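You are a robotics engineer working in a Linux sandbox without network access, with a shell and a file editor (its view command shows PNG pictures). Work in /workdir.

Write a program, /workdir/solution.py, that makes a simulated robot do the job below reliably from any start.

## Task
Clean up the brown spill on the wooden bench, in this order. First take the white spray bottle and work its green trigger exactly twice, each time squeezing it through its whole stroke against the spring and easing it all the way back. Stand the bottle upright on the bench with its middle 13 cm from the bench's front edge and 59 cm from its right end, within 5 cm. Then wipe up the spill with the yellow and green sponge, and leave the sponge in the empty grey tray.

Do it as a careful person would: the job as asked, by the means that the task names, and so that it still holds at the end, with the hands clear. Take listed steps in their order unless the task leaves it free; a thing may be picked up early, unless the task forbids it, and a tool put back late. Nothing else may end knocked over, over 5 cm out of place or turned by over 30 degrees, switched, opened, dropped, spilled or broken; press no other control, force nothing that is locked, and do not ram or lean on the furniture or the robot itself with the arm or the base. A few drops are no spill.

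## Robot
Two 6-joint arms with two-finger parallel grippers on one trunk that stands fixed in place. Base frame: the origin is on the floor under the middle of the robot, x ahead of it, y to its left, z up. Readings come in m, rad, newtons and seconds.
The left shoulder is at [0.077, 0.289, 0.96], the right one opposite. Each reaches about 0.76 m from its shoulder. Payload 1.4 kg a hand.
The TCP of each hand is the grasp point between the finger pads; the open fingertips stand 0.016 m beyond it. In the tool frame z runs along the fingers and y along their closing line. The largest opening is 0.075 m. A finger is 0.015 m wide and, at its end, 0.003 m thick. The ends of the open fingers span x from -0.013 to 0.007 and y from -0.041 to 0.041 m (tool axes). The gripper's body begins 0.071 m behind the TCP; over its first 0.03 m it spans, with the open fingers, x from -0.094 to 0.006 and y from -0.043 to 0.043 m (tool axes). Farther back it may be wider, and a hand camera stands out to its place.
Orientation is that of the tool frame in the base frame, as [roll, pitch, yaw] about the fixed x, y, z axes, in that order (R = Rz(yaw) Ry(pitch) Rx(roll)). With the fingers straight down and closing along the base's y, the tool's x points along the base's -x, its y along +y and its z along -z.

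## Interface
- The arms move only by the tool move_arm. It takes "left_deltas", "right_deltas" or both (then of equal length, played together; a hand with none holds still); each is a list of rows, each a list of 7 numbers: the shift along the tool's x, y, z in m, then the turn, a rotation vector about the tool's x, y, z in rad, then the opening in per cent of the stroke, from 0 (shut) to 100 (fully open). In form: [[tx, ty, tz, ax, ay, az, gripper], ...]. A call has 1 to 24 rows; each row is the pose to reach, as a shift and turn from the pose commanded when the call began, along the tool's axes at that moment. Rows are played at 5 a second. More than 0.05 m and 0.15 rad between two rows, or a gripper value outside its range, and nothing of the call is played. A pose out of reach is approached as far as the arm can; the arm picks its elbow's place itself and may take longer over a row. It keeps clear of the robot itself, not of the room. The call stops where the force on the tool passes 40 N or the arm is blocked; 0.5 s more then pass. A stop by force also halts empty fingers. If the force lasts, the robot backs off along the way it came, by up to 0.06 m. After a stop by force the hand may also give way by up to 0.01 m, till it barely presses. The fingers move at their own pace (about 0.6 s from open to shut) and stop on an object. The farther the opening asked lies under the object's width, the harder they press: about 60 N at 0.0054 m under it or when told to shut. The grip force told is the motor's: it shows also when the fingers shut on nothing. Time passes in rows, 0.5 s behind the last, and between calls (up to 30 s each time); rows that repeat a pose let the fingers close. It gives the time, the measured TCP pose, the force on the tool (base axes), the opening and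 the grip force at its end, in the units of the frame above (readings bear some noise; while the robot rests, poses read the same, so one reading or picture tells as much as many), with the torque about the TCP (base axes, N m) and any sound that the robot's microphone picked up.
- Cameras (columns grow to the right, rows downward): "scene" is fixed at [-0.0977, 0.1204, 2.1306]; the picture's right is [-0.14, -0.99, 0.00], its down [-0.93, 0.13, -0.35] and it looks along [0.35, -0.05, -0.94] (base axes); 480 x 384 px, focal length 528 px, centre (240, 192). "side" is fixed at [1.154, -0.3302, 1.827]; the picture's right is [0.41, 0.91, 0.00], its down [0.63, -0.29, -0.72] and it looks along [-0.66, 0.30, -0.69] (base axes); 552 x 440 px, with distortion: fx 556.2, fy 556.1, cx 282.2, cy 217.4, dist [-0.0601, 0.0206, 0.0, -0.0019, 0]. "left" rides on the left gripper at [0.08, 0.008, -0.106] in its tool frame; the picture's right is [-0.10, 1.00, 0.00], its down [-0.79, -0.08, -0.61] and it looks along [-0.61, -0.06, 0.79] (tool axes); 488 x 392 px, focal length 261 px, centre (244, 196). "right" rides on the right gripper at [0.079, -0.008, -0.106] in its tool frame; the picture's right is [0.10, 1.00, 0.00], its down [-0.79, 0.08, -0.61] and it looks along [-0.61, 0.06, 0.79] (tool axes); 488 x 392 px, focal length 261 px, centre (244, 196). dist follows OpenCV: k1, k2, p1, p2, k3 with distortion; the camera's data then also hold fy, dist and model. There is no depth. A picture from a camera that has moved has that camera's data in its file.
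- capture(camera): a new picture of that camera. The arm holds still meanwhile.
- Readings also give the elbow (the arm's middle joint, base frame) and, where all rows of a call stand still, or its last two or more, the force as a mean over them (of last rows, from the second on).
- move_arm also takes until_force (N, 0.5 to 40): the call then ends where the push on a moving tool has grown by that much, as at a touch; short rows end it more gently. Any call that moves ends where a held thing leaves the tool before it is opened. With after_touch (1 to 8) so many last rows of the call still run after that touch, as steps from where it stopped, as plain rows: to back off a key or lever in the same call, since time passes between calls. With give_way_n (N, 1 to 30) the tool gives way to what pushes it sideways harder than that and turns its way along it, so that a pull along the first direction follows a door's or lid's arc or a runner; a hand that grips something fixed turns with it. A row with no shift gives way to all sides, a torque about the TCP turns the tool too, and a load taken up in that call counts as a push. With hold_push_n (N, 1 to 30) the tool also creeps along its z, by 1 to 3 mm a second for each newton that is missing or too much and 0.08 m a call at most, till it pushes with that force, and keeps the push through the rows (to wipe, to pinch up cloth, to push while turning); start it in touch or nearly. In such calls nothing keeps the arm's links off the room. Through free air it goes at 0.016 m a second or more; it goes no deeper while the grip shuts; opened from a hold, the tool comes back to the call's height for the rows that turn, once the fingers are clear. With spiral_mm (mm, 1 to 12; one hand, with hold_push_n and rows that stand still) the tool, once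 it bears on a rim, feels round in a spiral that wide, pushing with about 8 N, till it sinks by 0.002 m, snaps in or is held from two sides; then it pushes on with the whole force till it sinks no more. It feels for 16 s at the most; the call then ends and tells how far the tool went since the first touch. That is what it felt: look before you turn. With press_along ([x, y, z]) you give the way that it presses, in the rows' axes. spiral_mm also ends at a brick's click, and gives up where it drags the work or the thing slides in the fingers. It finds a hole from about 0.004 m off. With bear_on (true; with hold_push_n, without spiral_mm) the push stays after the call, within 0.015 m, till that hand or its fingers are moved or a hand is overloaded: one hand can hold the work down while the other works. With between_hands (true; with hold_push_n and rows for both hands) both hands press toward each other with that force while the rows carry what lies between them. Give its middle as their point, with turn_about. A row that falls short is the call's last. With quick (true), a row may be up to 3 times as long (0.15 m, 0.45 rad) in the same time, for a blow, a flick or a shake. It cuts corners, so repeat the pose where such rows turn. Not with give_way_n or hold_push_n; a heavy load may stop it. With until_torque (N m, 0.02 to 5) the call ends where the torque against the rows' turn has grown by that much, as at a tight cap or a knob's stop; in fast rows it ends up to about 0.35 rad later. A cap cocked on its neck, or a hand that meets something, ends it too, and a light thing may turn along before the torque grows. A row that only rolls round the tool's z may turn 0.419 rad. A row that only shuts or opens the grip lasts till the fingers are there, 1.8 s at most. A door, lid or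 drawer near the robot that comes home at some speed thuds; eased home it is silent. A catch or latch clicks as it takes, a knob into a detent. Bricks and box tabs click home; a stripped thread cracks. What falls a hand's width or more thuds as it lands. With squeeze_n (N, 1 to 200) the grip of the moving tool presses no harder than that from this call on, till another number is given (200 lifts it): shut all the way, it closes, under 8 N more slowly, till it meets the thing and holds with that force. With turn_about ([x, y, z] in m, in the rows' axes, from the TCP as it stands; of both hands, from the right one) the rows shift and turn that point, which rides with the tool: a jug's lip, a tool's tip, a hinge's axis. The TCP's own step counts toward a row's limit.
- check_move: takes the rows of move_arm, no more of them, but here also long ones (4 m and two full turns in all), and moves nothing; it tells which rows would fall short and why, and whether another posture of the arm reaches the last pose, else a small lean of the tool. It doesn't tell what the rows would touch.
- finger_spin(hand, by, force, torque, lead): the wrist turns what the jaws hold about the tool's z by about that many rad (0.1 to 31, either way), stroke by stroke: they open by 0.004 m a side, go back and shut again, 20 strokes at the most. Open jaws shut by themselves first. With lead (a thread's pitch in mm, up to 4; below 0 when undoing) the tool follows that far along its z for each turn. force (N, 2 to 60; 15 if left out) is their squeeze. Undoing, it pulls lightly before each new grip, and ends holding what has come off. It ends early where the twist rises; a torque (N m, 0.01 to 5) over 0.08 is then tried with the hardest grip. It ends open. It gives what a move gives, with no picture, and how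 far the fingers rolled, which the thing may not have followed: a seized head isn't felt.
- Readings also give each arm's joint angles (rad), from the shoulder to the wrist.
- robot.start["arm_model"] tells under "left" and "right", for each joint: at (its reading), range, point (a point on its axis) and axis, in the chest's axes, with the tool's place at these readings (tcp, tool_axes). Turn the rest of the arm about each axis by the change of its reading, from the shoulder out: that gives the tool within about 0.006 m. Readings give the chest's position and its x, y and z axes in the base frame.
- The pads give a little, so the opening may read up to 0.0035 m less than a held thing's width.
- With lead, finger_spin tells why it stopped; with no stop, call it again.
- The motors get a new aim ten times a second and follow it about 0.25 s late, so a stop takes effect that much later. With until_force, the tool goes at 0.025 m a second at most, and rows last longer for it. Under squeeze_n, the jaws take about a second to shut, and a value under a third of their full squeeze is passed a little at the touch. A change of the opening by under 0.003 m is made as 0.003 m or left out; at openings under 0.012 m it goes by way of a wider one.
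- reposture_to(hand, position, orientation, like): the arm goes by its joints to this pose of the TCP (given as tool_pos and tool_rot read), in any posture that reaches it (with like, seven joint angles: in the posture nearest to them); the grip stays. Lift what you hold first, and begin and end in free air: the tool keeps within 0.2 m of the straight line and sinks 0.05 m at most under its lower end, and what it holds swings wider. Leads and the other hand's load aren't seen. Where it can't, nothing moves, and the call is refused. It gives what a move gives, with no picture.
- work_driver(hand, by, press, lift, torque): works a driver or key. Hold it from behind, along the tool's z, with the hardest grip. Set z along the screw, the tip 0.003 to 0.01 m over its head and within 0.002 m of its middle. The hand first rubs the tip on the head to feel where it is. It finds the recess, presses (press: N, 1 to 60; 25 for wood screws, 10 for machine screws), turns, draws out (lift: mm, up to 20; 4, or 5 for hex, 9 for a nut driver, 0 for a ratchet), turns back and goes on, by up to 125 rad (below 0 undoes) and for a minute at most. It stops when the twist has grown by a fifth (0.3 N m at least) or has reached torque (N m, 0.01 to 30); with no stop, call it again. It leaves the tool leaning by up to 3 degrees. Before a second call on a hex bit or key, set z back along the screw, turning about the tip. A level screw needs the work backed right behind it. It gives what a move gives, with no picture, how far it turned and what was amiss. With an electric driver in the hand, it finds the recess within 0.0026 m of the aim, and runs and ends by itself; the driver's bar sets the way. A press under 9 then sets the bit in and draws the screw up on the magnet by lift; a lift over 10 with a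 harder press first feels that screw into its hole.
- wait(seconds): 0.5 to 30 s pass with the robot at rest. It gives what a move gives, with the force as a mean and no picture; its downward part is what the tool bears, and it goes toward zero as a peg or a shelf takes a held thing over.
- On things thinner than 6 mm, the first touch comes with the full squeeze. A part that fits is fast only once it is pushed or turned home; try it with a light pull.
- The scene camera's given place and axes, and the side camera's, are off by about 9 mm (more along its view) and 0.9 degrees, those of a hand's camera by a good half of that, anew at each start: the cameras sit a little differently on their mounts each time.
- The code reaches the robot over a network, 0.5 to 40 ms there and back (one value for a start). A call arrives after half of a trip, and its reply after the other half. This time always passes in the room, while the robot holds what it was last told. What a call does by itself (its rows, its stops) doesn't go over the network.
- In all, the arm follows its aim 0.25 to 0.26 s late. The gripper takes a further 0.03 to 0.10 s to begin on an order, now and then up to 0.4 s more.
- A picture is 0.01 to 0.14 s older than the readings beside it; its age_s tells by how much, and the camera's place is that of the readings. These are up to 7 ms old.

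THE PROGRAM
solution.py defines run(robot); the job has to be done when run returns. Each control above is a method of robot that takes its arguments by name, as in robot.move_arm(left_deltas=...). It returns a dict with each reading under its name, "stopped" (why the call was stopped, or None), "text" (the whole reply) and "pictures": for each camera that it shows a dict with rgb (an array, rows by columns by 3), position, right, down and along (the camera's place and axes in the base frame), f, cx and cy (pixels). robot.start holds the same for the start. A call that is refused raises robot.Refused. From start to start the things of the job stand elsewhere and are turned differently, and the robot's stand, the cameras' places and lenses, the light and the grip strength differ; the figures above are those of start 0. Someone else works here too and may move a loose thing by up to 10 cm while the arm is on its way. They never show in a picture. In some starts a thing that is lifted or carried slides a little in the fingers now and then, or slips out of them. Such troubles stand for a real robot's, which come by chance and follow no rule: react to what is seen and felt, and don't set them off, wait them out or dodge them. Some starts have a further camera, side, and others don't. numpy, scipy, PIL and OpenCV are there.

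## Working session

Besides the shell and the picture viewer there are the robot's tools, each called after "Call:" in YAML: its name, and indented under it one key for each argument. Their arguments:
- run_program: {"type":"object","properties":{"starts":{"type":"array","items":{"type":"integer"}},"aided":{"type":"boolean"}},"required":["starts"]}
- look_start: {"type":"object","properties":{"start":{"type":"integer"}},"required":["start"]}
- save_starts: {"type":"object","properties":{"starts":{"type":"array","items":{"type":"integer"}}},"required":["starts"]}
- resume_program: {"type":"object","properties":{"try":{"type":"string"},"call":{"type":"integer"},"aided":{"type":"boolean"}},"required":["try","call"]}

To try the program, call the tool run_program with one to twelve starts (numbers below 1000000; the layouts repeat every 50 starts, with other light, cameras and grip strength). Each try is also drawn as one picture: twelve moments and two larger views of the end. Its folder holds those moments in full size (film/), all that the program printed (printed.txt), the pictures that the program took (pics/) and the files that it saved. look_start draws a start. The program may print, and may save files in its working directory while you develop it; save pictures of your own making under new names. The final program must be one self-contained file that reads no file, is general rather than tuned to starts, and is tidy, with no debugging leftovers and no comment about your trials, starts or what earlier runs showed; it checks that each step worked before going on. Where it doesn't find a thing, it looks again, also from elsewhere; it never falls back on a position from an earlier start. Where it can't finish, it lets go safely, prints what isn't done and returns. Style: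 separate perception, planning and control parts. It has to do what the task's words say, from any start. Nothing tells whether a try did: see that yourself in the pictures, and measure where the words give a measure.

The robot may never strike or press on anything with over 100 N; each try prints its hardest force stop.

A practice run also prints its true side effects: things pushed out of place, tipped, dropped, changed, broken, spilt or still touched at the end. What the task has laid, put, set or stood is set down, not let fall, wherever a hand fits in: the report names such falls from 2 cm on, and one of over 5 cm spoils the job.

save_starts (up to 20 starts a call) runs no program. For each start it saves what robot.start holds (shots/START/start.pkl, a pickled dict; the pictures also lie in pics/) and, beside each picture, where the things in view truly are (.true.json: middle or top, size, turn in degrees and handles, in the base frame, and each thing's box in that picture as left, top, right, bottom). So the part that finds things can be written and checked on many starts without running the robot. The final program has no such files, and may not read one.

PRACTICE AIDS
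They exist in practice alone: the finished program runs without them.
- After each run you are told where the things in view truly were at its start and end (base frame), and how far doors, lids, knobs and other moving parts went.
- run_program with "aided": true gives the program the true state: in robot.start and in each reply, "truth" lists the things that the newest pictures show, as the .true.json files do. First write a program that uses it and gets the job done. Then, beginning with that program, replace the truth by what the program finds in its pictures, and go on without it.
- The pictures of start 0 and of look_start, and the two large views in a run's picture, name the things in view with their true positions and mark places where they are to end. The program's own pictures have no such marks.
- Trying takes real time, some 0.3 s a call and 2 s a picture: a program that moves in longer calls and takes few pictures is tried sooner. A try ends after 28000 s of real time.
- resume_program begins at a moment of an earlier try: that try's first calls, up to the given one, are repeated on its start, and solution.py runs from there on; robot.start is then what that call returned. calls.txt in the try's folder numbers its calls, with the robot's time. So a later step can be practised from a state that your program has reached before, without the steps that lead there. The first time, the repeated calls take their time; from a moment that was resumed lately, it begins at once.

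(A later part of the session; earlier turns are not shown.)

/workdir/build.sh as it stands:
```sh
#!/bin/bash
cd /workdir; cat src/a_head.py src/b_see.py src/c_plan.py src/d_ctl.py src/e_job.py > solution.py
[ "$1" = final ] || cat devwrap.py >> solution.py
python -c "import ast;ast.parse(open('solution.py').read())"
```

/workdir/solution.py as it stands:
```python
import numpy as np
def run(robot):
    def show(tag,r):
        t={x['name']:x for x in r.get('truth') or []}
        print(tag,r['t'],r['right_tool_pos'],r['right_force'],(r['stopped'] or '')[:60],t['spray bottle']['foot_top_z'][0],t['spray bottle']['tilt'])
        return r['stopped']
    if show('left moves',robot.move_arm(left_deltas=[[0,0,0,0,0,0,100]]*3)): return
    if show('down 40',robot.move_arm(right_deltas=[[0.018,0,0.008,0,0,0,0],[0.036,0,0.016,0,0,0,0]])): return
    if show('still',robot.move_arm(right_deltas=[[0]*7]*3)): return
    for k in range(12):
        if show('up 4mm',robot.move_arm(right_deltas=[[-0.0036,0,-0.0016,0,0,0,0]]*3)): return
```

```bash
cd /workdir && ./build.sh && wc -l src/*.py && cat src/a_head.py src/d_ctl.py
```

```text
  125 src/a_head.py
  521 src/b_see.py
  311 src/c_plan.py
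  173 src/d_ctl.py
  410 src/e_job.py
 1540 total
"""Clean up a spill on a bench: spray twice, stand the bottle aside, wipe, put the sponge in the tray.

The right hand holds the bottle by its head while the left hand pinches the trigger against the
collar. The left hand then wipes. Things are located by fitting their shapes to the pictures of
the hand cameras, always once more from close by before they are touched.

Parts: geometry, perception, planning, control, the job.
"""

import contextlib
import itertools
from dataclasses import dataclass
from functools import cached_property

import cv2
import numpy as np
from scipy.spatial.transform import Rotation

BENCH_Z = 0.72
GOAL_FROM_FRONT = 0.13
GOAL_FROM_RIGHT = 0.59
STROKES = 2
MAX_OPENING = 0.075
EMPTY = 0.004       # fingers that shut further than this hold nothing
UP = np.array([0.0, 0.0, 1.0])
rad = np.radians


class Trouble(Exception):
    """A step cannot be finished."""


class Setback(Trouble):
    """A step went wrong in a way that a new attempt can mend."""


# ======================================================================================
# Geometry
# ======================================================================================


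def norm(vector):
    return float(np.linalg.norm(vector))


def wrap(angle, period=2 * np.pi):
    return (angle + period / 2) % period - period / 2


def along(heading):
    """The level unit vector with this heading."""
    return np.array([np.cos(heading), np.sin(heading), 0.0])


def heading_of(vector):
    return float(np.arctan2(vector[1], vector[0]))


def on_bench(point, height=0.0):
    return np.array([point[0], point[1], BENCH_Z + height])


def turn(rotation_vector):
    return cv2.Rodrigues(np.asarray(rotation_vector, float))[0]


def turn_vector(matrix):
    return Rotation.from_matrix(matrix).as_rotvec()


@dataclass(frozen=True, eq=False)
class Pose:
    """A place and an orientation; the columns of R are the frame's axes."""

    p: np.ndarray
    R: np.ndarray

    @staticmethod
    def upright(point, heading):
        """A thing that stands at this point with its x axis along the heading."""
        return Pose(np.asarray(point, float), turn(heading * UP))

    @staticmethod
    def tool(point, heading, dip):
        """A hand whose fingers point along the heading, dip below level and close level."""
        z = along(heading) * np.cos(dip) - UP * np.sin(dip)
        y = along(heading + np.pi / 2)
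        return Pose(np.asarray(point, float), np.column_stack([np.cross(y, z), y, z]))

    def __matmul__(self, other):
        return Pose(self.p + self.R @ other.p, self.R @ other.R)

    def inverse(self):
        return Pose(-self.R.T @ self.p, self.R.T)

    def apply(self, points):
        return np.asarray(points) @ self.R.T + self.p

    def shifted(self, shift):
        return Pose(self.p + shift, self.R)

    def backed(self, distance):
        """Drawn back along its own z axis."""
        return self.shifted(-distance * self.R[:, 2])

    def towards(self, other, share):
        swing = turn(share * turn_vector(other.R @ self.R.T))
        return Pose(self.p + share * (other.p - self.p), swing @ self.R)

    def gap(self, other):
        """Distance and angle to another pose."""
        return norm(other.p - self.p), norm(turn_vector(other.R @ self.R.T))

    @property
    def heading(self):
        return heading_of(self.R[:, 0])

    @property
    def lean(self):
        return float(np.arccos(np.clip(self.R[2, 2], -1, 1)))


ORIGIN = Pose(np.zeros(3), np.eye(3))


# ======================================================================================
# Control
# ======================================================================================


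class Link:
    """The robot, with its hands and its newest readings."""

    def __init__(self, robot):
        self.robot = robot
        self.readings = robot.start
        self.hands = Hand(self, "left"), Hand(self, "right")

    def call(self, name, **arguments):
        try:
            reply = getattr(self.robot, name)(**arguments)
        except self.robot.Refused as refusal:
            raise Trouble(f"the robot refused {name}: {refusal}") from refusal
        if "left_tool_pos" in reply:
            self.readings = reply
        return reply

    def heard(self, sound):
        """Whether the microphone picked this up during the last move."""
        return sound in str(self.readings.get("heard"))


class Hand:
    """One arm with its gripper and camera. It keeps track of the pose it has commanded."""

    ROWS_PER_CALL = 24

    def __init__(self, link, name):
        start = link.readings
        self.link, self.name = link, name
        chest = Pose(np.array(start["chest position"]), np.array(start["chest axes"]).T)
        self.arm = Kinematics(start["arm_model"][name], chest)
        self.camera = HandCamera(start["pictures"][name], self.pose_as_read)
        self.command, self.aimed_angles, self.load = self.pose_as_read, self.angles, 0.0
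        self.opening = MAX_OPENING
        self.calibrate(start["pictures"][name])

    def reading(self, what):
        return self.link.readings[f"{self.name}_{what}"]

    @property
    def width(self):
        return self.reading("gripper_width")

    @property
    def angles(self):
        return np.array(self.reading("joint angles"))[self.arm.joints]

    @property
    def pose_as_read(self):
        axes = Rotation.from_euler("xyz", self.reading("tool_rot")).as_matrix()
        return Pose(np.array(self.reading("tool_pos")), axes)

    @property
    def pose(self):
        """The reading, corrected for the joints' offsets."""
        true, read = self.arm.forward(self.angles)[0], self.arm.as_read(self.angles)[0]
        return true @ read.inverse() @ self.pose_as_read

    @property
    def aim(self):
        return self.arm.forward(self.aimed_angles)[0]

    def calibrate(self, picture):
        self.camera.calibrate(picture)
        seen = misalignment(self.camera.view(picture, self.pose_as_read, self.width))
        if seen:
            self.arm.learn(self.angles, *seen)

    def look(self, calibrate=False):
        picture = self.link.call("capture", camera=self.name)["pictures"][self.name]
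        if calibrate:
            self.calibrate(picture)
        return self.camera.view(picture, self.pose, self.width)

    def move(self, goal, speed=0.2, load=None, opening=None, **options):
        """Go to a pose, easing in and out; the load and the opening change on the way."""
        distance, angle = self.aim.gap(goal)
        load = self.load if load is None else load
        opening = self.opening if opening is None else opening
        effort = distance + 0.3 * angle + 0.005 * abs(load - self.load)
        count = int(np.ceil(1.4 * 5 * effort / speed)) + 1
        shares = np.linspace(0, 1, count + 1)[1:]
        shares = 0.2 * shares + 0.4 * (1 - np.cos(np.pi * shares))
        path = self.path_to(goal, shares)
        loads = self.load + shares * (load - self.load)
        openings = self.opening + shares * (opening - self.opening)
        self.follow(path, loads, openings, **options)

    def path_to(self, goal, shares):
        """Joint angles along the straight line, or evenly between both ends if that is barred."""
        path, aim = [self.aimed_angles], self.aim
        for share in shares:
            path.append(self.arm.solve(aim.towards(goal, share), path[-1]))
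            if path[-1] is None:
                last = self.arm.solve(goal)
                if last is None:
                    raise Setback(f"the {self.name} hand cannot reach {np.round(goal.p, 2)}")
                return [path[0] + part * (last - path[0]) for part in shares]
        return path[1:]

    def follow(self, path, loads, openings, **options):
        """Play a path of joint angles."""
        steps, previous = [], self.command
        for angles, load, opening in zip(path, loads, openings):
            command = self.arm.as_read(self.arm.braced(angles, load))[0]
            distance, angle = previous.gap(command)
            count = int(max(distance / 0.045, angle / 0.135)) + 1
            steps += [(previous.towards(command, (i + 1) / count), opening) for i in range(count)]
            previous = command
        self.aimed_angles, self.load = path[-1], loads[-1]
        for first in range(0, len(steps), self.ROWS_PER_CALL):
            self.play(steps[first:first + self.ROWS_PER_CALL], **options)

    def play(self, steps, **options):
        """Send one call of commanded poses, each with its opening."""
        rows = []
        for command, opening in steps:
            local = self.command.inverse() @ command
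            per_cent = np.clip(100 * opening / MAX_OPENING, 0, 100)
            rows.append([float(value) for value in (*local.p, *turn_vector(local.R), per_cent)])
        before = [hand.pose_as_read for hand in self.link.hands]
        reply = self.link.call("move_arm", **{f"{self.name}_deltas": rows}, **options)
        self.command, self.opening = steps[-1]
        if reply["stopped"]:
            # A stop makes the measured pose the commanded one, for the resting hand too.
            for hand, pose in zip(self.link.hands, before):
                hand.command = pose
            self.forget_command()
            raise Setback(reply["stopped"].split(";")[0])

    def forget_command(self):
        """Take the present pose for the commanded one, as it is without a load."""
        self.command, self.aimed_angles, self.load = self.pose_as_read, self.angles, 0.0

    def settle(self, goal, tolerance):
        """Make up for the joints' friction, in free air."""
        for _ in range(3):
            pose, aim = self.pose, self.aim
            if norm(goal.p - pose.p) < tolerance:
                return
            self.move(Pose(aim.p + goal.p - pose.p, goal.R @ pose.R.T @ aim.R))

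    def reach(self, goal, tolerance=0.0015, **options):
        self.move(goal, **options)
        self.settle(goal, tolerance)

    def set_opening(self, opening, step=MAX_OPENING, **options):
        """Work the fingers alone, by at most this step a row."""
        count = int(np.ceil(abs(opening - self.opening) / step - 1e-6))
        openings = [*np.linspace(self.opening, opening, count + 1)[1:], opening, opening]
        self.play([(self.command, value) for value in openings], **options)

    def rise_to(self, height, **options):
        """Go straight up, unless the hand is that high over the bench already."""
        if self.aim.p[2] < BENCH_Z + height - 0.002:
            self.move(Pose(on_bench(self.aim.p, height), self.aim.R), **options)

    def search(self, lookouts, detect, what):
        """Look from one pose after another until the detector finds something."""
        for pose in lookouts:
            self.move(pose)
            found = detect(self.look(calibrate=True))
            if found is not None:
                return found
        raise Trouble(f"{what} was not found")
```

```bash
cd /workdir && cat src/e_job.py
```

```text
# ======================================================================================
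# The job
# ======================================================================================

PARKED = {"left": Pose.tool((0.28, 0.27, 1.06), 0, rad(70)),
          "right": Pose.tool((0.28, -0.50, 1.06), 0, rad(70))}
ATTEMPTS = 8


def park(hand):
    hand.move(PARKED[hand.name], opening=MAX_OPENING)


def persist(step, let_go):
    """Do a step; after a setback let go of everything and begin the step anew."""
    for attempt in range(ATTEMPTS):
        try:
            if attempt:
                let_go()
            return step()
        except Setback as setback:
            print(f"Setback: {setback}.")
    raise Trouble("there were too many setbacks")


# ---- The survey ----


def measure_corner(hand):
    """The bench's front right corner, from a far and a close look that agree."""
    far_lookouts = [Pose.tool((x, y, 1.05), rad(heading), rad(dip)) for x, y, heading, dip in (
        (0.36, -0.58, -60, 62), (0.40, -0.62, -75, 55), (0.30, -0.45, -45, 60),
        (0.42, -0.40, -65, 70), (0.25, -0.65, -30, 55))]
    for far in far_lookouts:
        hand.move(far)
        rough = find_corner(hand.look(calibrate=True), (0.4, -0.85), (0.25, 0.35))
        if rough is None:
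            continue
        for close in itertools.islice(corner_lookouts(hand.arm, rough), 2):
            hand.move(close)
            corner = find_corner(hand.look(calibrate=True), rough + (0.02, 0.02, 0), (0.13, 0.13))
            if corner is not None and norm(corner - rough) < 0.06:
                hand.move(far)
                return corner + (rough - corner) / 3
    raise Trouble("the bench's front right corner was not found")


def survey(left, right):
    """Find the bench's edges and the spill."""
    for hand in (left, right):
        hand.move(Pose.tool((0.9 * hand.aim.p[0], hand.aim.p[1], 1.06), 0, rad(70)))
    front, right_end, _ = measure_corner(right)

    def spill_in(view):
        patches, _ = find_stain(view, (front + 0.12, 0.05), (0.1, 0.3))
        return patches[0] if patches and len(patches[0]) > 300 else None

    places = [on_bench((front + 0.13, y)) for y in (0.08, -0.02, 0.2)]
    stain = left.search(spill_lookouts(left.arm, places), spill_in, "the spill")
    park(left)
    left.look(calibrate=True)
    return Site(front, right_end, stain)


# ---- The bottle ----

OVER_BOTTLE = 0.33
CARRY_HEIGHT = 0.022
GOAL_TOLERANCE = 0.02


def close_in(hand, grip, bottle, standoffs, spread=NEAR):
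    """Approach a grip; at each distance look and correct until the hand is in line."""
    for standoff in standoffs:
        for _ in range(3):
            hand.reach(grip.on(bottle).backed(standoff), speed=0.12, opening=grip.opening)
            seen = track_bottle(hand.look(), bottle, spread)
            if seen is None:
                raise Setback("the bottle is not where it was")
            shift, swing = grip.on(bottle).gap(grip.on(seen.pose))
            bottle, spread = seen.pose, NEAR
            if shift < standoff / 4 and swing < rad(12):
                break
        else:
            raise Setback("the hand does not get in line with the bottle")
    hand.reach(grip.on(bottle), speed=0.08)


class BottleWork:
    """The right hand holds and moves the bottle; the left hand works its trigger."""

    def __init__(self, left, right, site):
        self.pincher, self.holder, self.site = left, right, site
        self.planner = TurnPlanner(right.arm, site.spraying.p)
        self.grip = None            # while the right hand is at the bottle
        self.grip_height = None     # over the bench, while it holds the bottle
        self.pinching = False       # while the left hand is at the bottle
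        self.strokes = 0

    def spray(self):
        """Take the bottle, aim it at the spill and make the strokes that are still due."""
        if self.strokes < STROKES:
            self.take_for_spraying()
            self.carry_to(self.site.spraying)
            self.close_in_on_trigger()
            while self.strokes < STROKES:
                self.stroke()
            self.leave_trigger()

    def stand_at_goal(self):
        """Set the bottle down at its place, and move it again until it is seen to stand there."""
        arm, stand = self.holder.arm, None
        for _ in range(4):
            if self.grip:
                stand = easiest_stand(arm, self.grip, self.site.goal)
                self.put_down(stand)
            bottle = self.locate(stand)
            if norm(on_bench(bottle.apply(BOTTLE_MIDDLE)) - self.site.goal) < GOAL_TOLERANCE:
                return park(self.holder)
            self.take(easiest_grip(arm, bottle), bottle)
        raise Trouble("the bottle does not stay at its place")

    def let_go(self):
        """Leave the bottle standing where it is, from any state."""
        if self.pinching:
            self.leave_trigger()
        if self.grip:
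            self.release()
        for hand in (self.pincher, self.holder):
            hand.forget_command()

    def locate(self, guess=None):
        """The standing bottle, confirmed by a close look."""
        hand = self.holder
        for attempt in range(6):
            if guess is None:
                guess = hand.search(bottle_lookouts(hand.arm, self.site), find_bottle,
                                    "the standing bottle").pose
            close_ups = list(itertools.islice(bottle_close_ups(hand.arm, guess), 1 + attempt // 2))
            if not close_ups:
                raise Trouble("the bottle is out of reach")
            hand.move(close_ups[-1])
            seen = find_bottle(hand.look(calibrate=True))
            if seen is None:
                guess = None
                continue
            distance = norm(seen.pose.apply(COLLAR) - guess.apply(COLLAR))
            if distance < 0.045 and abs(wrap(seen.pose.heading - guess.heading)) < rad(20):
                return seen.pose
            guess = seen.pose
        raise Trouble("the bottle could not be seen clearly")

    def take_for_spraying(self):
        """Get hold of the bottle's head from behind, standing it down turned where need be."""
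        stand = None
        for _ in range(5):
            bottle = self.locate(stand)
            grip, stand = self.planner.next_step(bottle)
            self.take(grip, bottle)
            if stand is None:
                return
            self.put_down(stand)
        raise Trouble("the bottle could not be turned to the hand")

    def take(self, grip, bottle):
        hand = self.holder
        ready = grip.on(bottle).backed(STANDOFF)
        hand.move(Pose(on_bench(ready.p, OVER_BOTTLE), ready.R))
        self.grip = grip
        close_in(hand, grip, bottle, (STANDOFF, 0.035))
        hand.set_opening(grip.width + 0.012)
        hand.set_opening(0.0, step=0.004)
        self.grip_height = hand.pose.p[2] - BENCH_Z
        self.check_hold()
        hand.move(hand.aim, speed=0.08, load=BOTTLE_WEIGHT)
        lifted = Pose(on_bench(hand.aim.p, self.grip_height + CARRY_HEIGHT), hand.aim.R)
        hand.reach(lifted, tolerance=0.004, speed=0.08)
        self.check_hold()

    def check_hold(self):
        if abs(self.holder.width - self.grip.width) > 0.005:
            raise Setback("the bottle is not held properly")

    def carry_to(self, stand):
        tool = self.grip.on(stand)
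        goal = Pose(on_bench(tool.p, self.grip_height + CARRY_HEIGHT), tool.R)
        self.holder.reach(goal, tolerance=0.004, speed=0.12)
        self.check_hold()

    def put_down(self, stand):
        self.carry_to(stand)
        self.release()

    def release(self):
        """Lower the bottle onto the bench if the fingers hold it, open them and draw back."""
        hand = self.holder
        if self.grip_height and hand.width > EMPTY:
            down = Pose(on_bench(hand.pose.p, self.grip_height), hand.aim.R)
            hand.move(down, speed=0.05)
            hand.move(down.shifted(-0.002 * UP), speed=0.06, load=0.0)
        self.grip_height = None
        hand.set_opening(self.grip.opening, step=0.005)
        hand.move(hand.aim.backed(STANDOFF), speed=0.1, load=0.0)
        hand.rise_to(OVER_BOTTLE, opening=MAX_OPENING)
        self.grip = None

    def close_in_on_trigger(self):
        bottle = self.holder.pose @ self.grip.tool.inverse()
        self.pincher.move(PINCH.on(bottle).backed(0.09).shifted(PINCH_DETOUR))
        self.pinching = True
        close_in(self.pincher, PINCH, bottle, (0.09, 0.05, 0.025), ROUGH)

    def stroke(self):
        """Squeeze the trigger until it clicks at the end of its stroke, and ease it back."""
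        hand = self.pincher
        self.check_hold()
        hand.set_opening(0.072)
        try:
            hand.set_opening(0.042, step=0.003, squeeze_n=30)
        finally:
            clicked = hand.link.heard("click")
            self.strokes += clicked
        hand.set_opening(0.072, step=0.003)
        if not clicked:
            raise Setback("the trigger did not reach the end of its stroke")
        if hand.width < 0.069:
            raise Setback("the trigger is not free")

    def leave_trigger(self):
        hand = self.pincher
        hand.set_opening(MAX_OPENING, step=0.003)
        hand.move(hand.aim.backed(0.09), speed=0.1)
        self.pinching = False
        hand.move(hand.aim.shifted(PINCH_DETOUR))
        park(hand)


# ---- The sponge ----

HOVER = 0.025
OVER_RIM = 0.06


class SpongeWork:
    """The left hand wipes with the sponge and lays it in the tray; the right hand looks on."""

    def __init__(self, left, right, site):
        self.hand, self.watcher, self.site = left, right, site
        self.tray = None
        self.engaged = False        # while the hand is low at the sponge
        self.bench_error = 0.0      # how much higher than it is the hand sees the bench

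    @property
    def holding(self):
        return self.hand.opening == 0 and self.hand.width > EMPTY

    def wipe(self):
        """Wipe until no stain is seen any more."""
        if not self.holding:
            self.take()
        stain = self.site.stain
        for _ in range(4):
            self.scrub(stain)
            stain = self.remaining_stain()
            if stain is None:
                return
        raise Trouble("some of the spill does not come off")

    def put_away(self):
        """Lay the sponge in the tray and see that it lies there."""
        if not self.holding:
            self.take()
        self.carry_over_tray()
        self.set_down(place_in_tray(self.hand.arm, self.tray))
        self.withdraw()
        sponge = self.locate(find_sponge, "the sponge", self.tray.p)
        tray = track_tray(self.hand.look(), self.tray)
        if tray is None or not lies_in_tray(sponge, tray.pose):
            raise Setback("the sponge does not lie in the tray")
        park(self.hand)

    def let_go(self):
        """Leave the sponge lying beside the spill, or where it has slipped to."""
        if self.holding:
            aside = beside_spill(self.hand.arm, self.site)
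            self.hand.rise_to(SPONGE_GRIP[2] + HOVER, load=0.0)
            self.hand.move(Pose(on_bench(aside.p, self.hand.aim.p[2] - BENCH_Z),
                                self.tool_for(aside).R), speed=0.15)
            self.set_down(aside)
        if self.engaged:
            self.withdraw()
        for hand in (self.hand, self.watcher):
            hand.forget_command()

    def locate(self, find, what, guess):
        """A thing that lies on the bench, confirmed by a second and closer look."""
        hand = self.hand

        def detect(view):
            return find(view, self.site.front)

        for _ in range(3):
            rough = hand.search(bench_lookouts(hand.arm, self.site, guess[1]), detect, what).pose
            for pose in itertools.islice(close_ups(hand.arm, rough.p), 2):
                hand.move(pose)
                seen = detect(hand.look())
                if seen and norm(seen.pose.p - rough.p) < 0.05:
                    return seen.pose
        raise Trouble(f"{what} could not be seen clearly")

    def tool_for(self, sponge, load=0.0):
        tool = sponge_tool(self.hand.arm, sponge.shifted(self.bench_error * UP), load)
        if tool is None:
            raise Trouble("the left hand cannot take the sponge to its place")
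        return tool

    def take(self):
        """Look for the tray while the hand is still empty, then pick up the sponge."""
        hand = self.hand
        tray = self.locate(find_tray, "the tray", self.site.spill + (0, 0.33, 0))
        self.tray = Pose.upright(on_bench(tray.p), tray.heading)
        sponge = self.locate(find_sponge, "the sponge", self.site.spill + (0, 0.2, 0))
        self.engaged, self.bench_error = True, 0.0
        for standoff in (0.08, 0.04):
            tool = self.tool_for(sponge_to_hand(hand.arm, sponge))
            hand.reach(tool.backed(standoff), tolerance=0.003, speed=0.15)
            seen = find_sponge(hand.look(), self.site.front)
            if seen is None or norm(seen.pose.p - sponge.p) > standoff / 3:
                raise Setback("the sponge is not where it was")
            sponge = seen.pose
        hand.reach(self.tool_for(sponge_to_hand(hand.arm, sponge)), tolerance=0.003, speed=0.08)
        hand.set_opening(0.0, squeeze_n=SPONGE_SQUEEZE)
        self.bench_error = np.clip(hand.pose.p[2] - SPONGE_GRIP[2] - BENCH_Z, -0.012, 0.012)
        hand.move(hand.aim.shifted(HOVER * UP), speed=0.1)
        self.check_hold()

    def check_hold(self):
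        if not self.holding:
            raise Setback("the sponge is not in the hand")

    def scrub(self, stain):
        hand = self.hand
        path = [self.tool_for(pose, -WIPING_PUSH) for pose in wiping_path(hand.arm, stain)]
        hand.move(path[0].shifted(HOVER * UP), speed=0.15)
        hand.move(path[0], speed=0.08, load=-WIPING_PUSH)
        for tool in path[1:]:
            hand.move(tool, speed=0.14)
        hand.move(hand.aim.shifted(HOVER * UP), speed=0.1, load=0.0)
        hand.move(self.tool_for(beside_spill(hand.arm, self.site)).shifted(HOVER * UP), speed=0.15)
        self.check_hold()

    def remaining_stain(self):
        """The points of the spill that the right hand's camera still sees, or None."""
        def inspect(view):
            patches, share_seen = find_stain(view, self.site.spill, (0.06, 0.07))
            return patches if share_seen > 0.9 else None

        lookouts = spill_lookouts(self.watcher.arm, [self.site.spill - (0, 0.04, 0)])
        patches = self.watcher.search(lookouts, inspect, "a clear view of the spill")
        park(self.watcher)
        return np.vstack(patches) if patches else None

    def carry_over_tray(self):
        """Carry the sponge low, lift it over the rim and correct by a look at the tray."""
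        hand = self.hand
        above = self.tool_for(place_in_tray(hand.arm, self.tray)).shifted(OVER_RIM * UP)
        start = hand.aim
        share = max(1 - 0.16 / norm(above.p - start.p), 0.0)
        halfway = start.towards(above, share)
        hand.move(Pose(np.append(halfway.p[:2], above.p[2]), halfway.R), speed=0.15)
        hand.reach(above, tolerance=0.003, speed=0.15)
        seen = track_tray(hand.look(), self.tray)
        if seen is None:
            raise Setback("the tray is not where it was")
        self.tray = Pose.upright(on_bench(seen.pose.p), seen.pose.heading)
        above = self.tool_for(place_in_tray(hand.arm, self.tray)).shifted(OVER_RIM * UP)
        hand.reach(above, tolerance=0.003, speed=0.1)
        self.check_hold()

    def set_down(self, sponge):
        tool = self.tool_for(sponge)
        self.hand.move(tool, speed=0.06)
        self.hand.move(tool, speed=0.06, load=-1.0)

    def withdraw(self):
        hand = self.hand
        hand.set_opening(max(hand.opening, 0.066), step=0.008)
        hand.rise_to(0.1, speed=0.1, load=0.0)
        hand.rise_to(0.18, opening=MAX_OPENING)
        self.engaged = False


def run(robot):
    left, right = Link(robot).hands
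    undone = ["spraying twice", "standing the bottle at its place", "wiping up the spill",
              "leaving the sponge in the tray"]
    work = None
    try:
        site = persist(lambda: survey(left, right), lambda: None)
        bottle, sponge = BottleWork(left, right, site), SpongeWork(left, right, site)
        for work, step in ((bottle, bottle.spray), (bottle, bottle.stand_at_goal),
                           (sponge, sponge.wipe), (sponge, sponge.put_away)):
            persist(step, work.let_go)
            undone.pop(0)
        print("The job is done.")
    except Trouble as trouble:
        print(f"Giving up: {trouble}. Not done: {', '.join(undone)}.")
        for _ in range(3 if work else 0):
            with contextlib.suppress(Trouble):
                return work.let_go()
```

```bash
cd /workdir && cat src/c_plan.py
```

```text
# ======================================================================================
# Planning
# ======================================================================================

JOINT_STIFFNESS = np.array([80.0, 80.0, 80.0, 10.0, 10.0, 10.0])    # N m per rad
OFFSET_SPREAD = rad([2.0, 2.0, 3.0, 4.0, 3.0, 3.0])
POSITION_SPREAD = 0.002
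CAMERA_PLACE = np.array([0.08, 0.0, -0.106])


class Kinematics:
    """One arm's chain of six joints."""

    def __init__(self, model, chest):
        self.joints = [i for i, axis in enumerate(model["axis"]) if norm(axis) > 0.5]
        self.at = np.array(model["at"])[self.joints]
        self.limits = np.array(model["range"])[self.joints].T
        self.points = chest.apply(np.array(model["point"])[self.joints])
        axes = np.array(model["axis"])[self.joints] @ chest.R.T
        self.axes = axes / np.linalg.norm(axes, axis=1, keepdims=True)
        tool_axes = Rotation.from_matrix(np.array(model["tool_axes"]).T).as_matrix()
        self.tool = chest @ Pose(np.array(model["tcp"]), tool_axes)
        self.offsets, self.evidence = np.zeros(6), []
        self.ready = np.array([0.0, 0.4, 1.5, 0.5, np.pi / 2, 0.0])

    def forward(self, angles):
        """The tool's true pose and the Jacobian (shift rows, then turn rows)."""
        return self.as_read(angles + self.offsets)

    def as_read(self, angles):
        """The same, as the robot reckons it from its motors."""
        chain, points, axes = ORIGIN, [], []
        for point, axis, change in zip(self.points, self.axes, angles - self.at):
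            points.append(chain.apply(point))
            axes.append(chain.R @ axis)
            swing = turn(axis * change)
            chain = chain @ Pose(point - swing @ point, swing)
        tool = chain @ self.tool
        return tool, np.hstack([np.cross(axes, tool.p - np.array(points)), axes]).T

    def learn(self, angles, error, weight):
        """Fit the joints' offsets to all turns that have been seen between reading and truth."""
        self.evidence.append((self.as_read(angles)[1][3:], error, weight))
        shifts = self.as_read(self.at)[1][:3] / POSITION_SPREAD
        prior = rad(0.7) ** 2 * (shifts.T @ shifts + np.diag(OFFSET_SPREAD ** -2))
        offsets = self.offsets
        for scale in rad([6, 4, 2, 1.5, 1.5, 1.5]):
            normal, pull = prior, np.zeros(6)
            for axes, error, weight in self.evidence:
                weighted = axes.T @ weight / (1 + (norm(error - axes @ offsets) / scale) ** 2) ** 2
                normal, pull = normal + weighted @ axes, pull + weighted @ error
            offsets = np.linalg.solve(normal, pull)
        self.offsets = offsets

    def solve(self, pose, start=None):
        """Joint angles that reach the pose, or None."""
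        angles = self.ready if start is None else start
        weights = np.repeat([1.0, 0.2], 3)
        for _ in range(30):
            tool, jacobian = self.forward(angles)
            error = weights * np.append(pose.p - tool.p, turn_vector(pose.R @ tool.R.T))
            if norm(error) < 1e-4:
                return angles
            jacobian = weights[:, None] * jacobian
            step = jacobian.T @ np.linalg.solve(jacobian @ jacobian.T + 5e-5 * np.eye(6), error)
            angles = np.clip(angles + step * min(1, 0.6 / np.abs(step).max()), *self.limits)
        return None

    def heading_to(self, point):
        return heading_of(point - self.points[0])

    def braced(self, angles, load):
        """The angles to command so that the soft joints come to these under a downward load."""
        return angles + load * self.forward(angles)[1][2] / JOINT_STIFFNESS

    def room(self, pose, load=0.0):
        """How far the joints stay from their limits at this pose (rad); below 0: out of reach."""
        angles = self.solve(pose)
        if angles is None:
            return -1.0
        both = np.array([angles, self.braced(angles, load)])
        stretched = np.array([0, 0, 0.25, 0, 0.2, 0])
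        return float(np.minimum(both - self.limits[0] - stretched, self.limits[1] - both).min())


def lookout(target, heading, dip, distance, elevation=rad(15)):
    """The hand's pose that has the target before its camera, this far off the fingers' line."""
    offset = CAMERA_PLACE + distance * np.array([-np.sin(elevation), 0, np.cos(elevation)])
    return Pose.tool(target, heading, dip) @ Pose(-offset, np.eye(3))


def within_reach(arm, poses):
    return (pose for pose in poses if arm.room(pose) > 0.05)


def corner_lookouts(arm, corner):
    """Close views of a corner; steep ones along the bench's end depend least on the height."""
    choices = itertools.product(rad([-30, -45, -60]), rad(np.arange(40, 75, 5)))
    choices = sorted(choices, key=lambda choice: -np.sin(choice[0]) / np.tan(choice[1] - rad(12)))
    target = corner + (0.01, 0.015, 0)
    return within_reach(arm, (lookout(target, *choice, 0.23, rad(12)) for choice in choices))


def bottle_lookouts(arm, site):
    """Views from high up, over the part of the bench that the right hand can reach."""
    for distance, shift in itertools.product((0.33, 0.42), (-0.13, -0.28, 0.02)):
        target = on_bench((site.front + 0.12, site.spill[1] + shift), COLLAR[2])
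        yield from within_reach(arm, (lookout(target, rad(heading), rad(55), distance)
                                      for heading in (20, 55, -15)))


def spill_lookouts(arm, places):
    """Views of places on the bench from higher than the bottle's top."""
    choices = itertools.product(rad([0, 25, -25]), places)
    return within_reach(arm, (lookout(place, arm.heading_to(place) + swing, rad(65), 0.42)
                              for swing, place in choices))


def bottle_close_ups(arm, bottle):
    """Close views from above the bottle's top, those that show it from its side first."""
    def awkwardness(choice):
        heading, dip = choice
        hidden = max(0.65 - abs(np.sin(heading - bottle.heading)), 0)
        return 10 * hidden + abs(heading - rad(20)) + 3 * (rad(45) - dip)

    choices = itertools.product(rad(np.arange(-40, 81, 15)), rad([45, 35]))
    target = on_bench(bottle.p, 0.24)
    return within_reach(arm, (lookout(target, *choice, 0.22)
                              for choice in sorted(choices, key=awkwardness)))


@dataclass
class Site:
    """The places that stay put."""

    front: float
    right_end: float
    stain: np.ndarray

    @property
    def spill(self):
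        return self.stain.mean(0)

    @property
    def goal(self):
        return on_bench((self.front + GOAL_FROM_FRONT, self.right_end + GOAL_FROM_RIGHT))

    @property
    def spraying(self):
        """The bottle beside the spill, aimed at it."""
        return Pose.upright(self.spill - 0.16 * along(SPRAY_HEADING), SPRAY_HEADING)


@dataclass(frozen=True, eq=False)
class Grip:
    """A way to take hold of the bottle."""

    tool: Pose          # in the bottle's frame
    opening: float      # on the way in
    width: float        # once shut

    def on(self, bottle):
        return Pose(bottle.apply(self.tool.p), turn(bottle.heading * UP) @ self.tool.R)

    def strain(self, arm, bottle):
        """Small where the arm has room to close in and lift, endless where it has none."""
        tool = self.on(bottle)
        if abs(heading_of(tool.R[:, 2])) > rad(110):
            return np.inf
        room = min(arm.room(tool, BOTTLE_WEIGHT), arm.room(tool.backed(STANDOFF)))
        return 0.04 / room if room > 0.04 else np.inf


def head_grip(heading, dip, ahead):
    return Grip(Pose.tool((ahead, 0, 0.252), rad(heading), rad(dip)), MAX_OPENING, 0.024)


def neck_grip(heading):
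    """From the side, narrow enough to pass between neck and trigger."""
    return Grip(Pose.tool((0, 0, 0.191), rad(heading), rad(10)), 0.053, 0.030)


BOTTLE_WEIGHT = 7.5
STANDOFF = 0.075
SPRAY_HEADING = rad(68)
SPRAY_GRIP = head_grip(0, 40, 0.0)
GRIPS = (SPRAY_GRIP, head_grip(0, 25, 0.0), head_grip(180, 40, 0.01), head_grip(180, 25, 0.01),
         neck_grip(90), neck_grip(-90))
PINCH = Grip(Pose.tool((0.016, 0.006, 0.199), rad(-90), rad(-5)), MAX_OPENING, 0.052)
PINCH_DETOUR = (0, 0.1, 0.05)


class TurnPlanner:
    """Finds the fewest and easiest regrips at one spot that lead to the grip for spraying."""

    HEADINGS = rad(np.arange(0, 360, 10))
    REGRIP_COST = 1.5

    def __init__(self, arm, spot):
        self.arm = arm
        self.stands = [Pose.upright(spot, heading) for heading in self.HEADINGS]

    @cached_property
    def costs(self):
        """For each grip and each heading: the cost of standing the bottle so and going on."""
        strain = np.array([[grip.strain(self.arm, stand) for stand in self.stands]
                           for grip in GRIPS])
        onward = strain[0]
        for _ in range(2):
            carried = (strain + onward).min(1, keepdims=True)
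            onward = np.minimum(onward, (strain + self.REGRIP_COST + carried).min(0))
        return strain + onward

    def next_step(self, bottle):
        """The grip to take now, and where to stand the bottle with it (None: spray)."""
        if np.isfinite(SPRAY_GRIP.strain(self.arm, bottle)):
            return SPRAY_GRIP, None
        totals = np.array([[grip.strain(self.arm, bottle)] for grip in GRIPS]) + self.costs
        if not np.isfinite(totals.min()):
            raise Trouble("the bottle is out of reach")
        grip, stand = np.unravel_index(totals.argmin(), totals.shape)
        return GRIPS[grip], self.stands[stand]


def easiest_grip(arm, bottle):
    grip = min(GRIPS, key=lambda grip: grip.strain(arm, bottle))
    if not np.isfinite(grip.strain(arm, bottle)):
        raise Trouble("the bottle is out of reach")
    return grip


def easiest_stand(arm, grip, middle):
    """The bottle with its middle at this place, turned as suits the arm."""
    stands = (Pose.upright(middle - BOTTLE_MIDDLE[0] * along(heading), heading)
              for heading in TurnPlanner.HEADINGS)
    return min(stands, key=lambda stand: grip.strain(arm, stand))


SPONGE_DIP = rad(60)
SPONGE_GRIP = np.array([-0.008, 0.0, 0.025])
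SPONGE_SQUEEZE = 10.0
WIPING_PUSH = 5.0
TRAY_FLOOR = 0.004


def sponge_tool(arm, sponge, load=0.0):
    """The hand's pose on the sponge, as steep as the reach allows; None if out of reach."""
    for dip in SPONGE_DIP - rad(np.arange(0, 16, 3)):
        tool = Pose.tool(sponge.apply(SPONGE_GRIP), sponge.heading, dip)
        if min(arm.room(tool, load), arm.room(tool.shifted(0.06 * UP))) > 0.03:
            return tool
    return None


def bench_lookouts(arm, site, y):
    """Views of the bench from high up, round about this y."""
    for swing, shift in itertools.product(rad([0, -25, 25]), (0, -0.15, 0.15)):
        target = on_bench((site.front + 0.13, y + shift))
        pose = lookout(target, arm.heading_to(target) + swing, rad(62), 0.40)
        yield from within_reach(arm, [pose])


def close_ups(arm, target):
    """Views of a place on the bench, the steepest first."""
    choices = itertools.product(rad([66, 58, 50, 42]), arm.heading_to(target) + rad([0, -25, 25]))
    return within_reach(arm, (lookout(target, heading, dip, 0.27) for dip, heading in choices))


def sponge_to_hand(arm, sponge):
    """The sponge's pose with its x axis pointing away from the arm."""
    ahead = arm.heading_to(sponge.p)
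    return Pose.upright(sponge.p, ahead + wrap(sponge.heading - ahead, np.pi))


def wiping_path(arm, stain):
    """Poses of the sponge that sweep sideways over the stain, to and fro."""
    middle = stain.mean(0)
    frame = Pose.upright(middle, arm.heading_to(middle))
    ahead, across, _ = np.abs(frame.inverse().apply(stain)).max(0)
    ahead, across = np.clip(ahead - 0.02, 0.015, 0.025), np.clip(across + 0.03, 0.055, 0.07)
    lanes = ahead * np.array([-1, -1, -1, 0, 0, 1, 1, 1, 0, -1, 0])
    return [Pose(frame.apply((x, (-1) ** i * across, 0)), frame.R) for i, x in enumerate(lanes)]


def beside_spill(arm, site):
    """A pose of the sponge that leaves the view of the spill free."""
    place = site.spill + (-0.03, 0.125, 0)
    return Pose.upright(place, arm.heading_to(place))


def place_in_tray(arm, tray):
    """The sponge's pose in the tray that leaves it and the fingers most room."""
    outline = np.vstack([rounded(0.09, 0.06, 0.008, 0), rounded(0.04, 0.09, 0.004, 0)])

    def clearance(heading):
        turned = Pose.upright(ORIGIN.p, heading - tray.heading).apply(outline)
        return (TRAY_SIZE / 2 - np.abs(turned).max(0))[:2].min()

    headings = arm.heading_to(tray.p) + rad(np.arange(-75, 76, 3))
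    for heading in sorted(headings, key=clearance, reverse=True):
        sponge = Pose.upright(tray.p + TRAY_FLOOR * UP, heading)
        if sponge_tool(arm, sponge):
            return sponge
    raise Trouble("the tray is out of reach")


def lies_in_tray(sponge, tray):
    corners = (tray.inverse() @ sponge).apply(rounded(0.09, 0.06, 0.008, 0))
    return bool(np.all(np.abs(corners) < (TRAY_SIZE[0] / 2 + 0.005, TRAY_SIZE[1] / 2 + 0.005, 0.03)))
```

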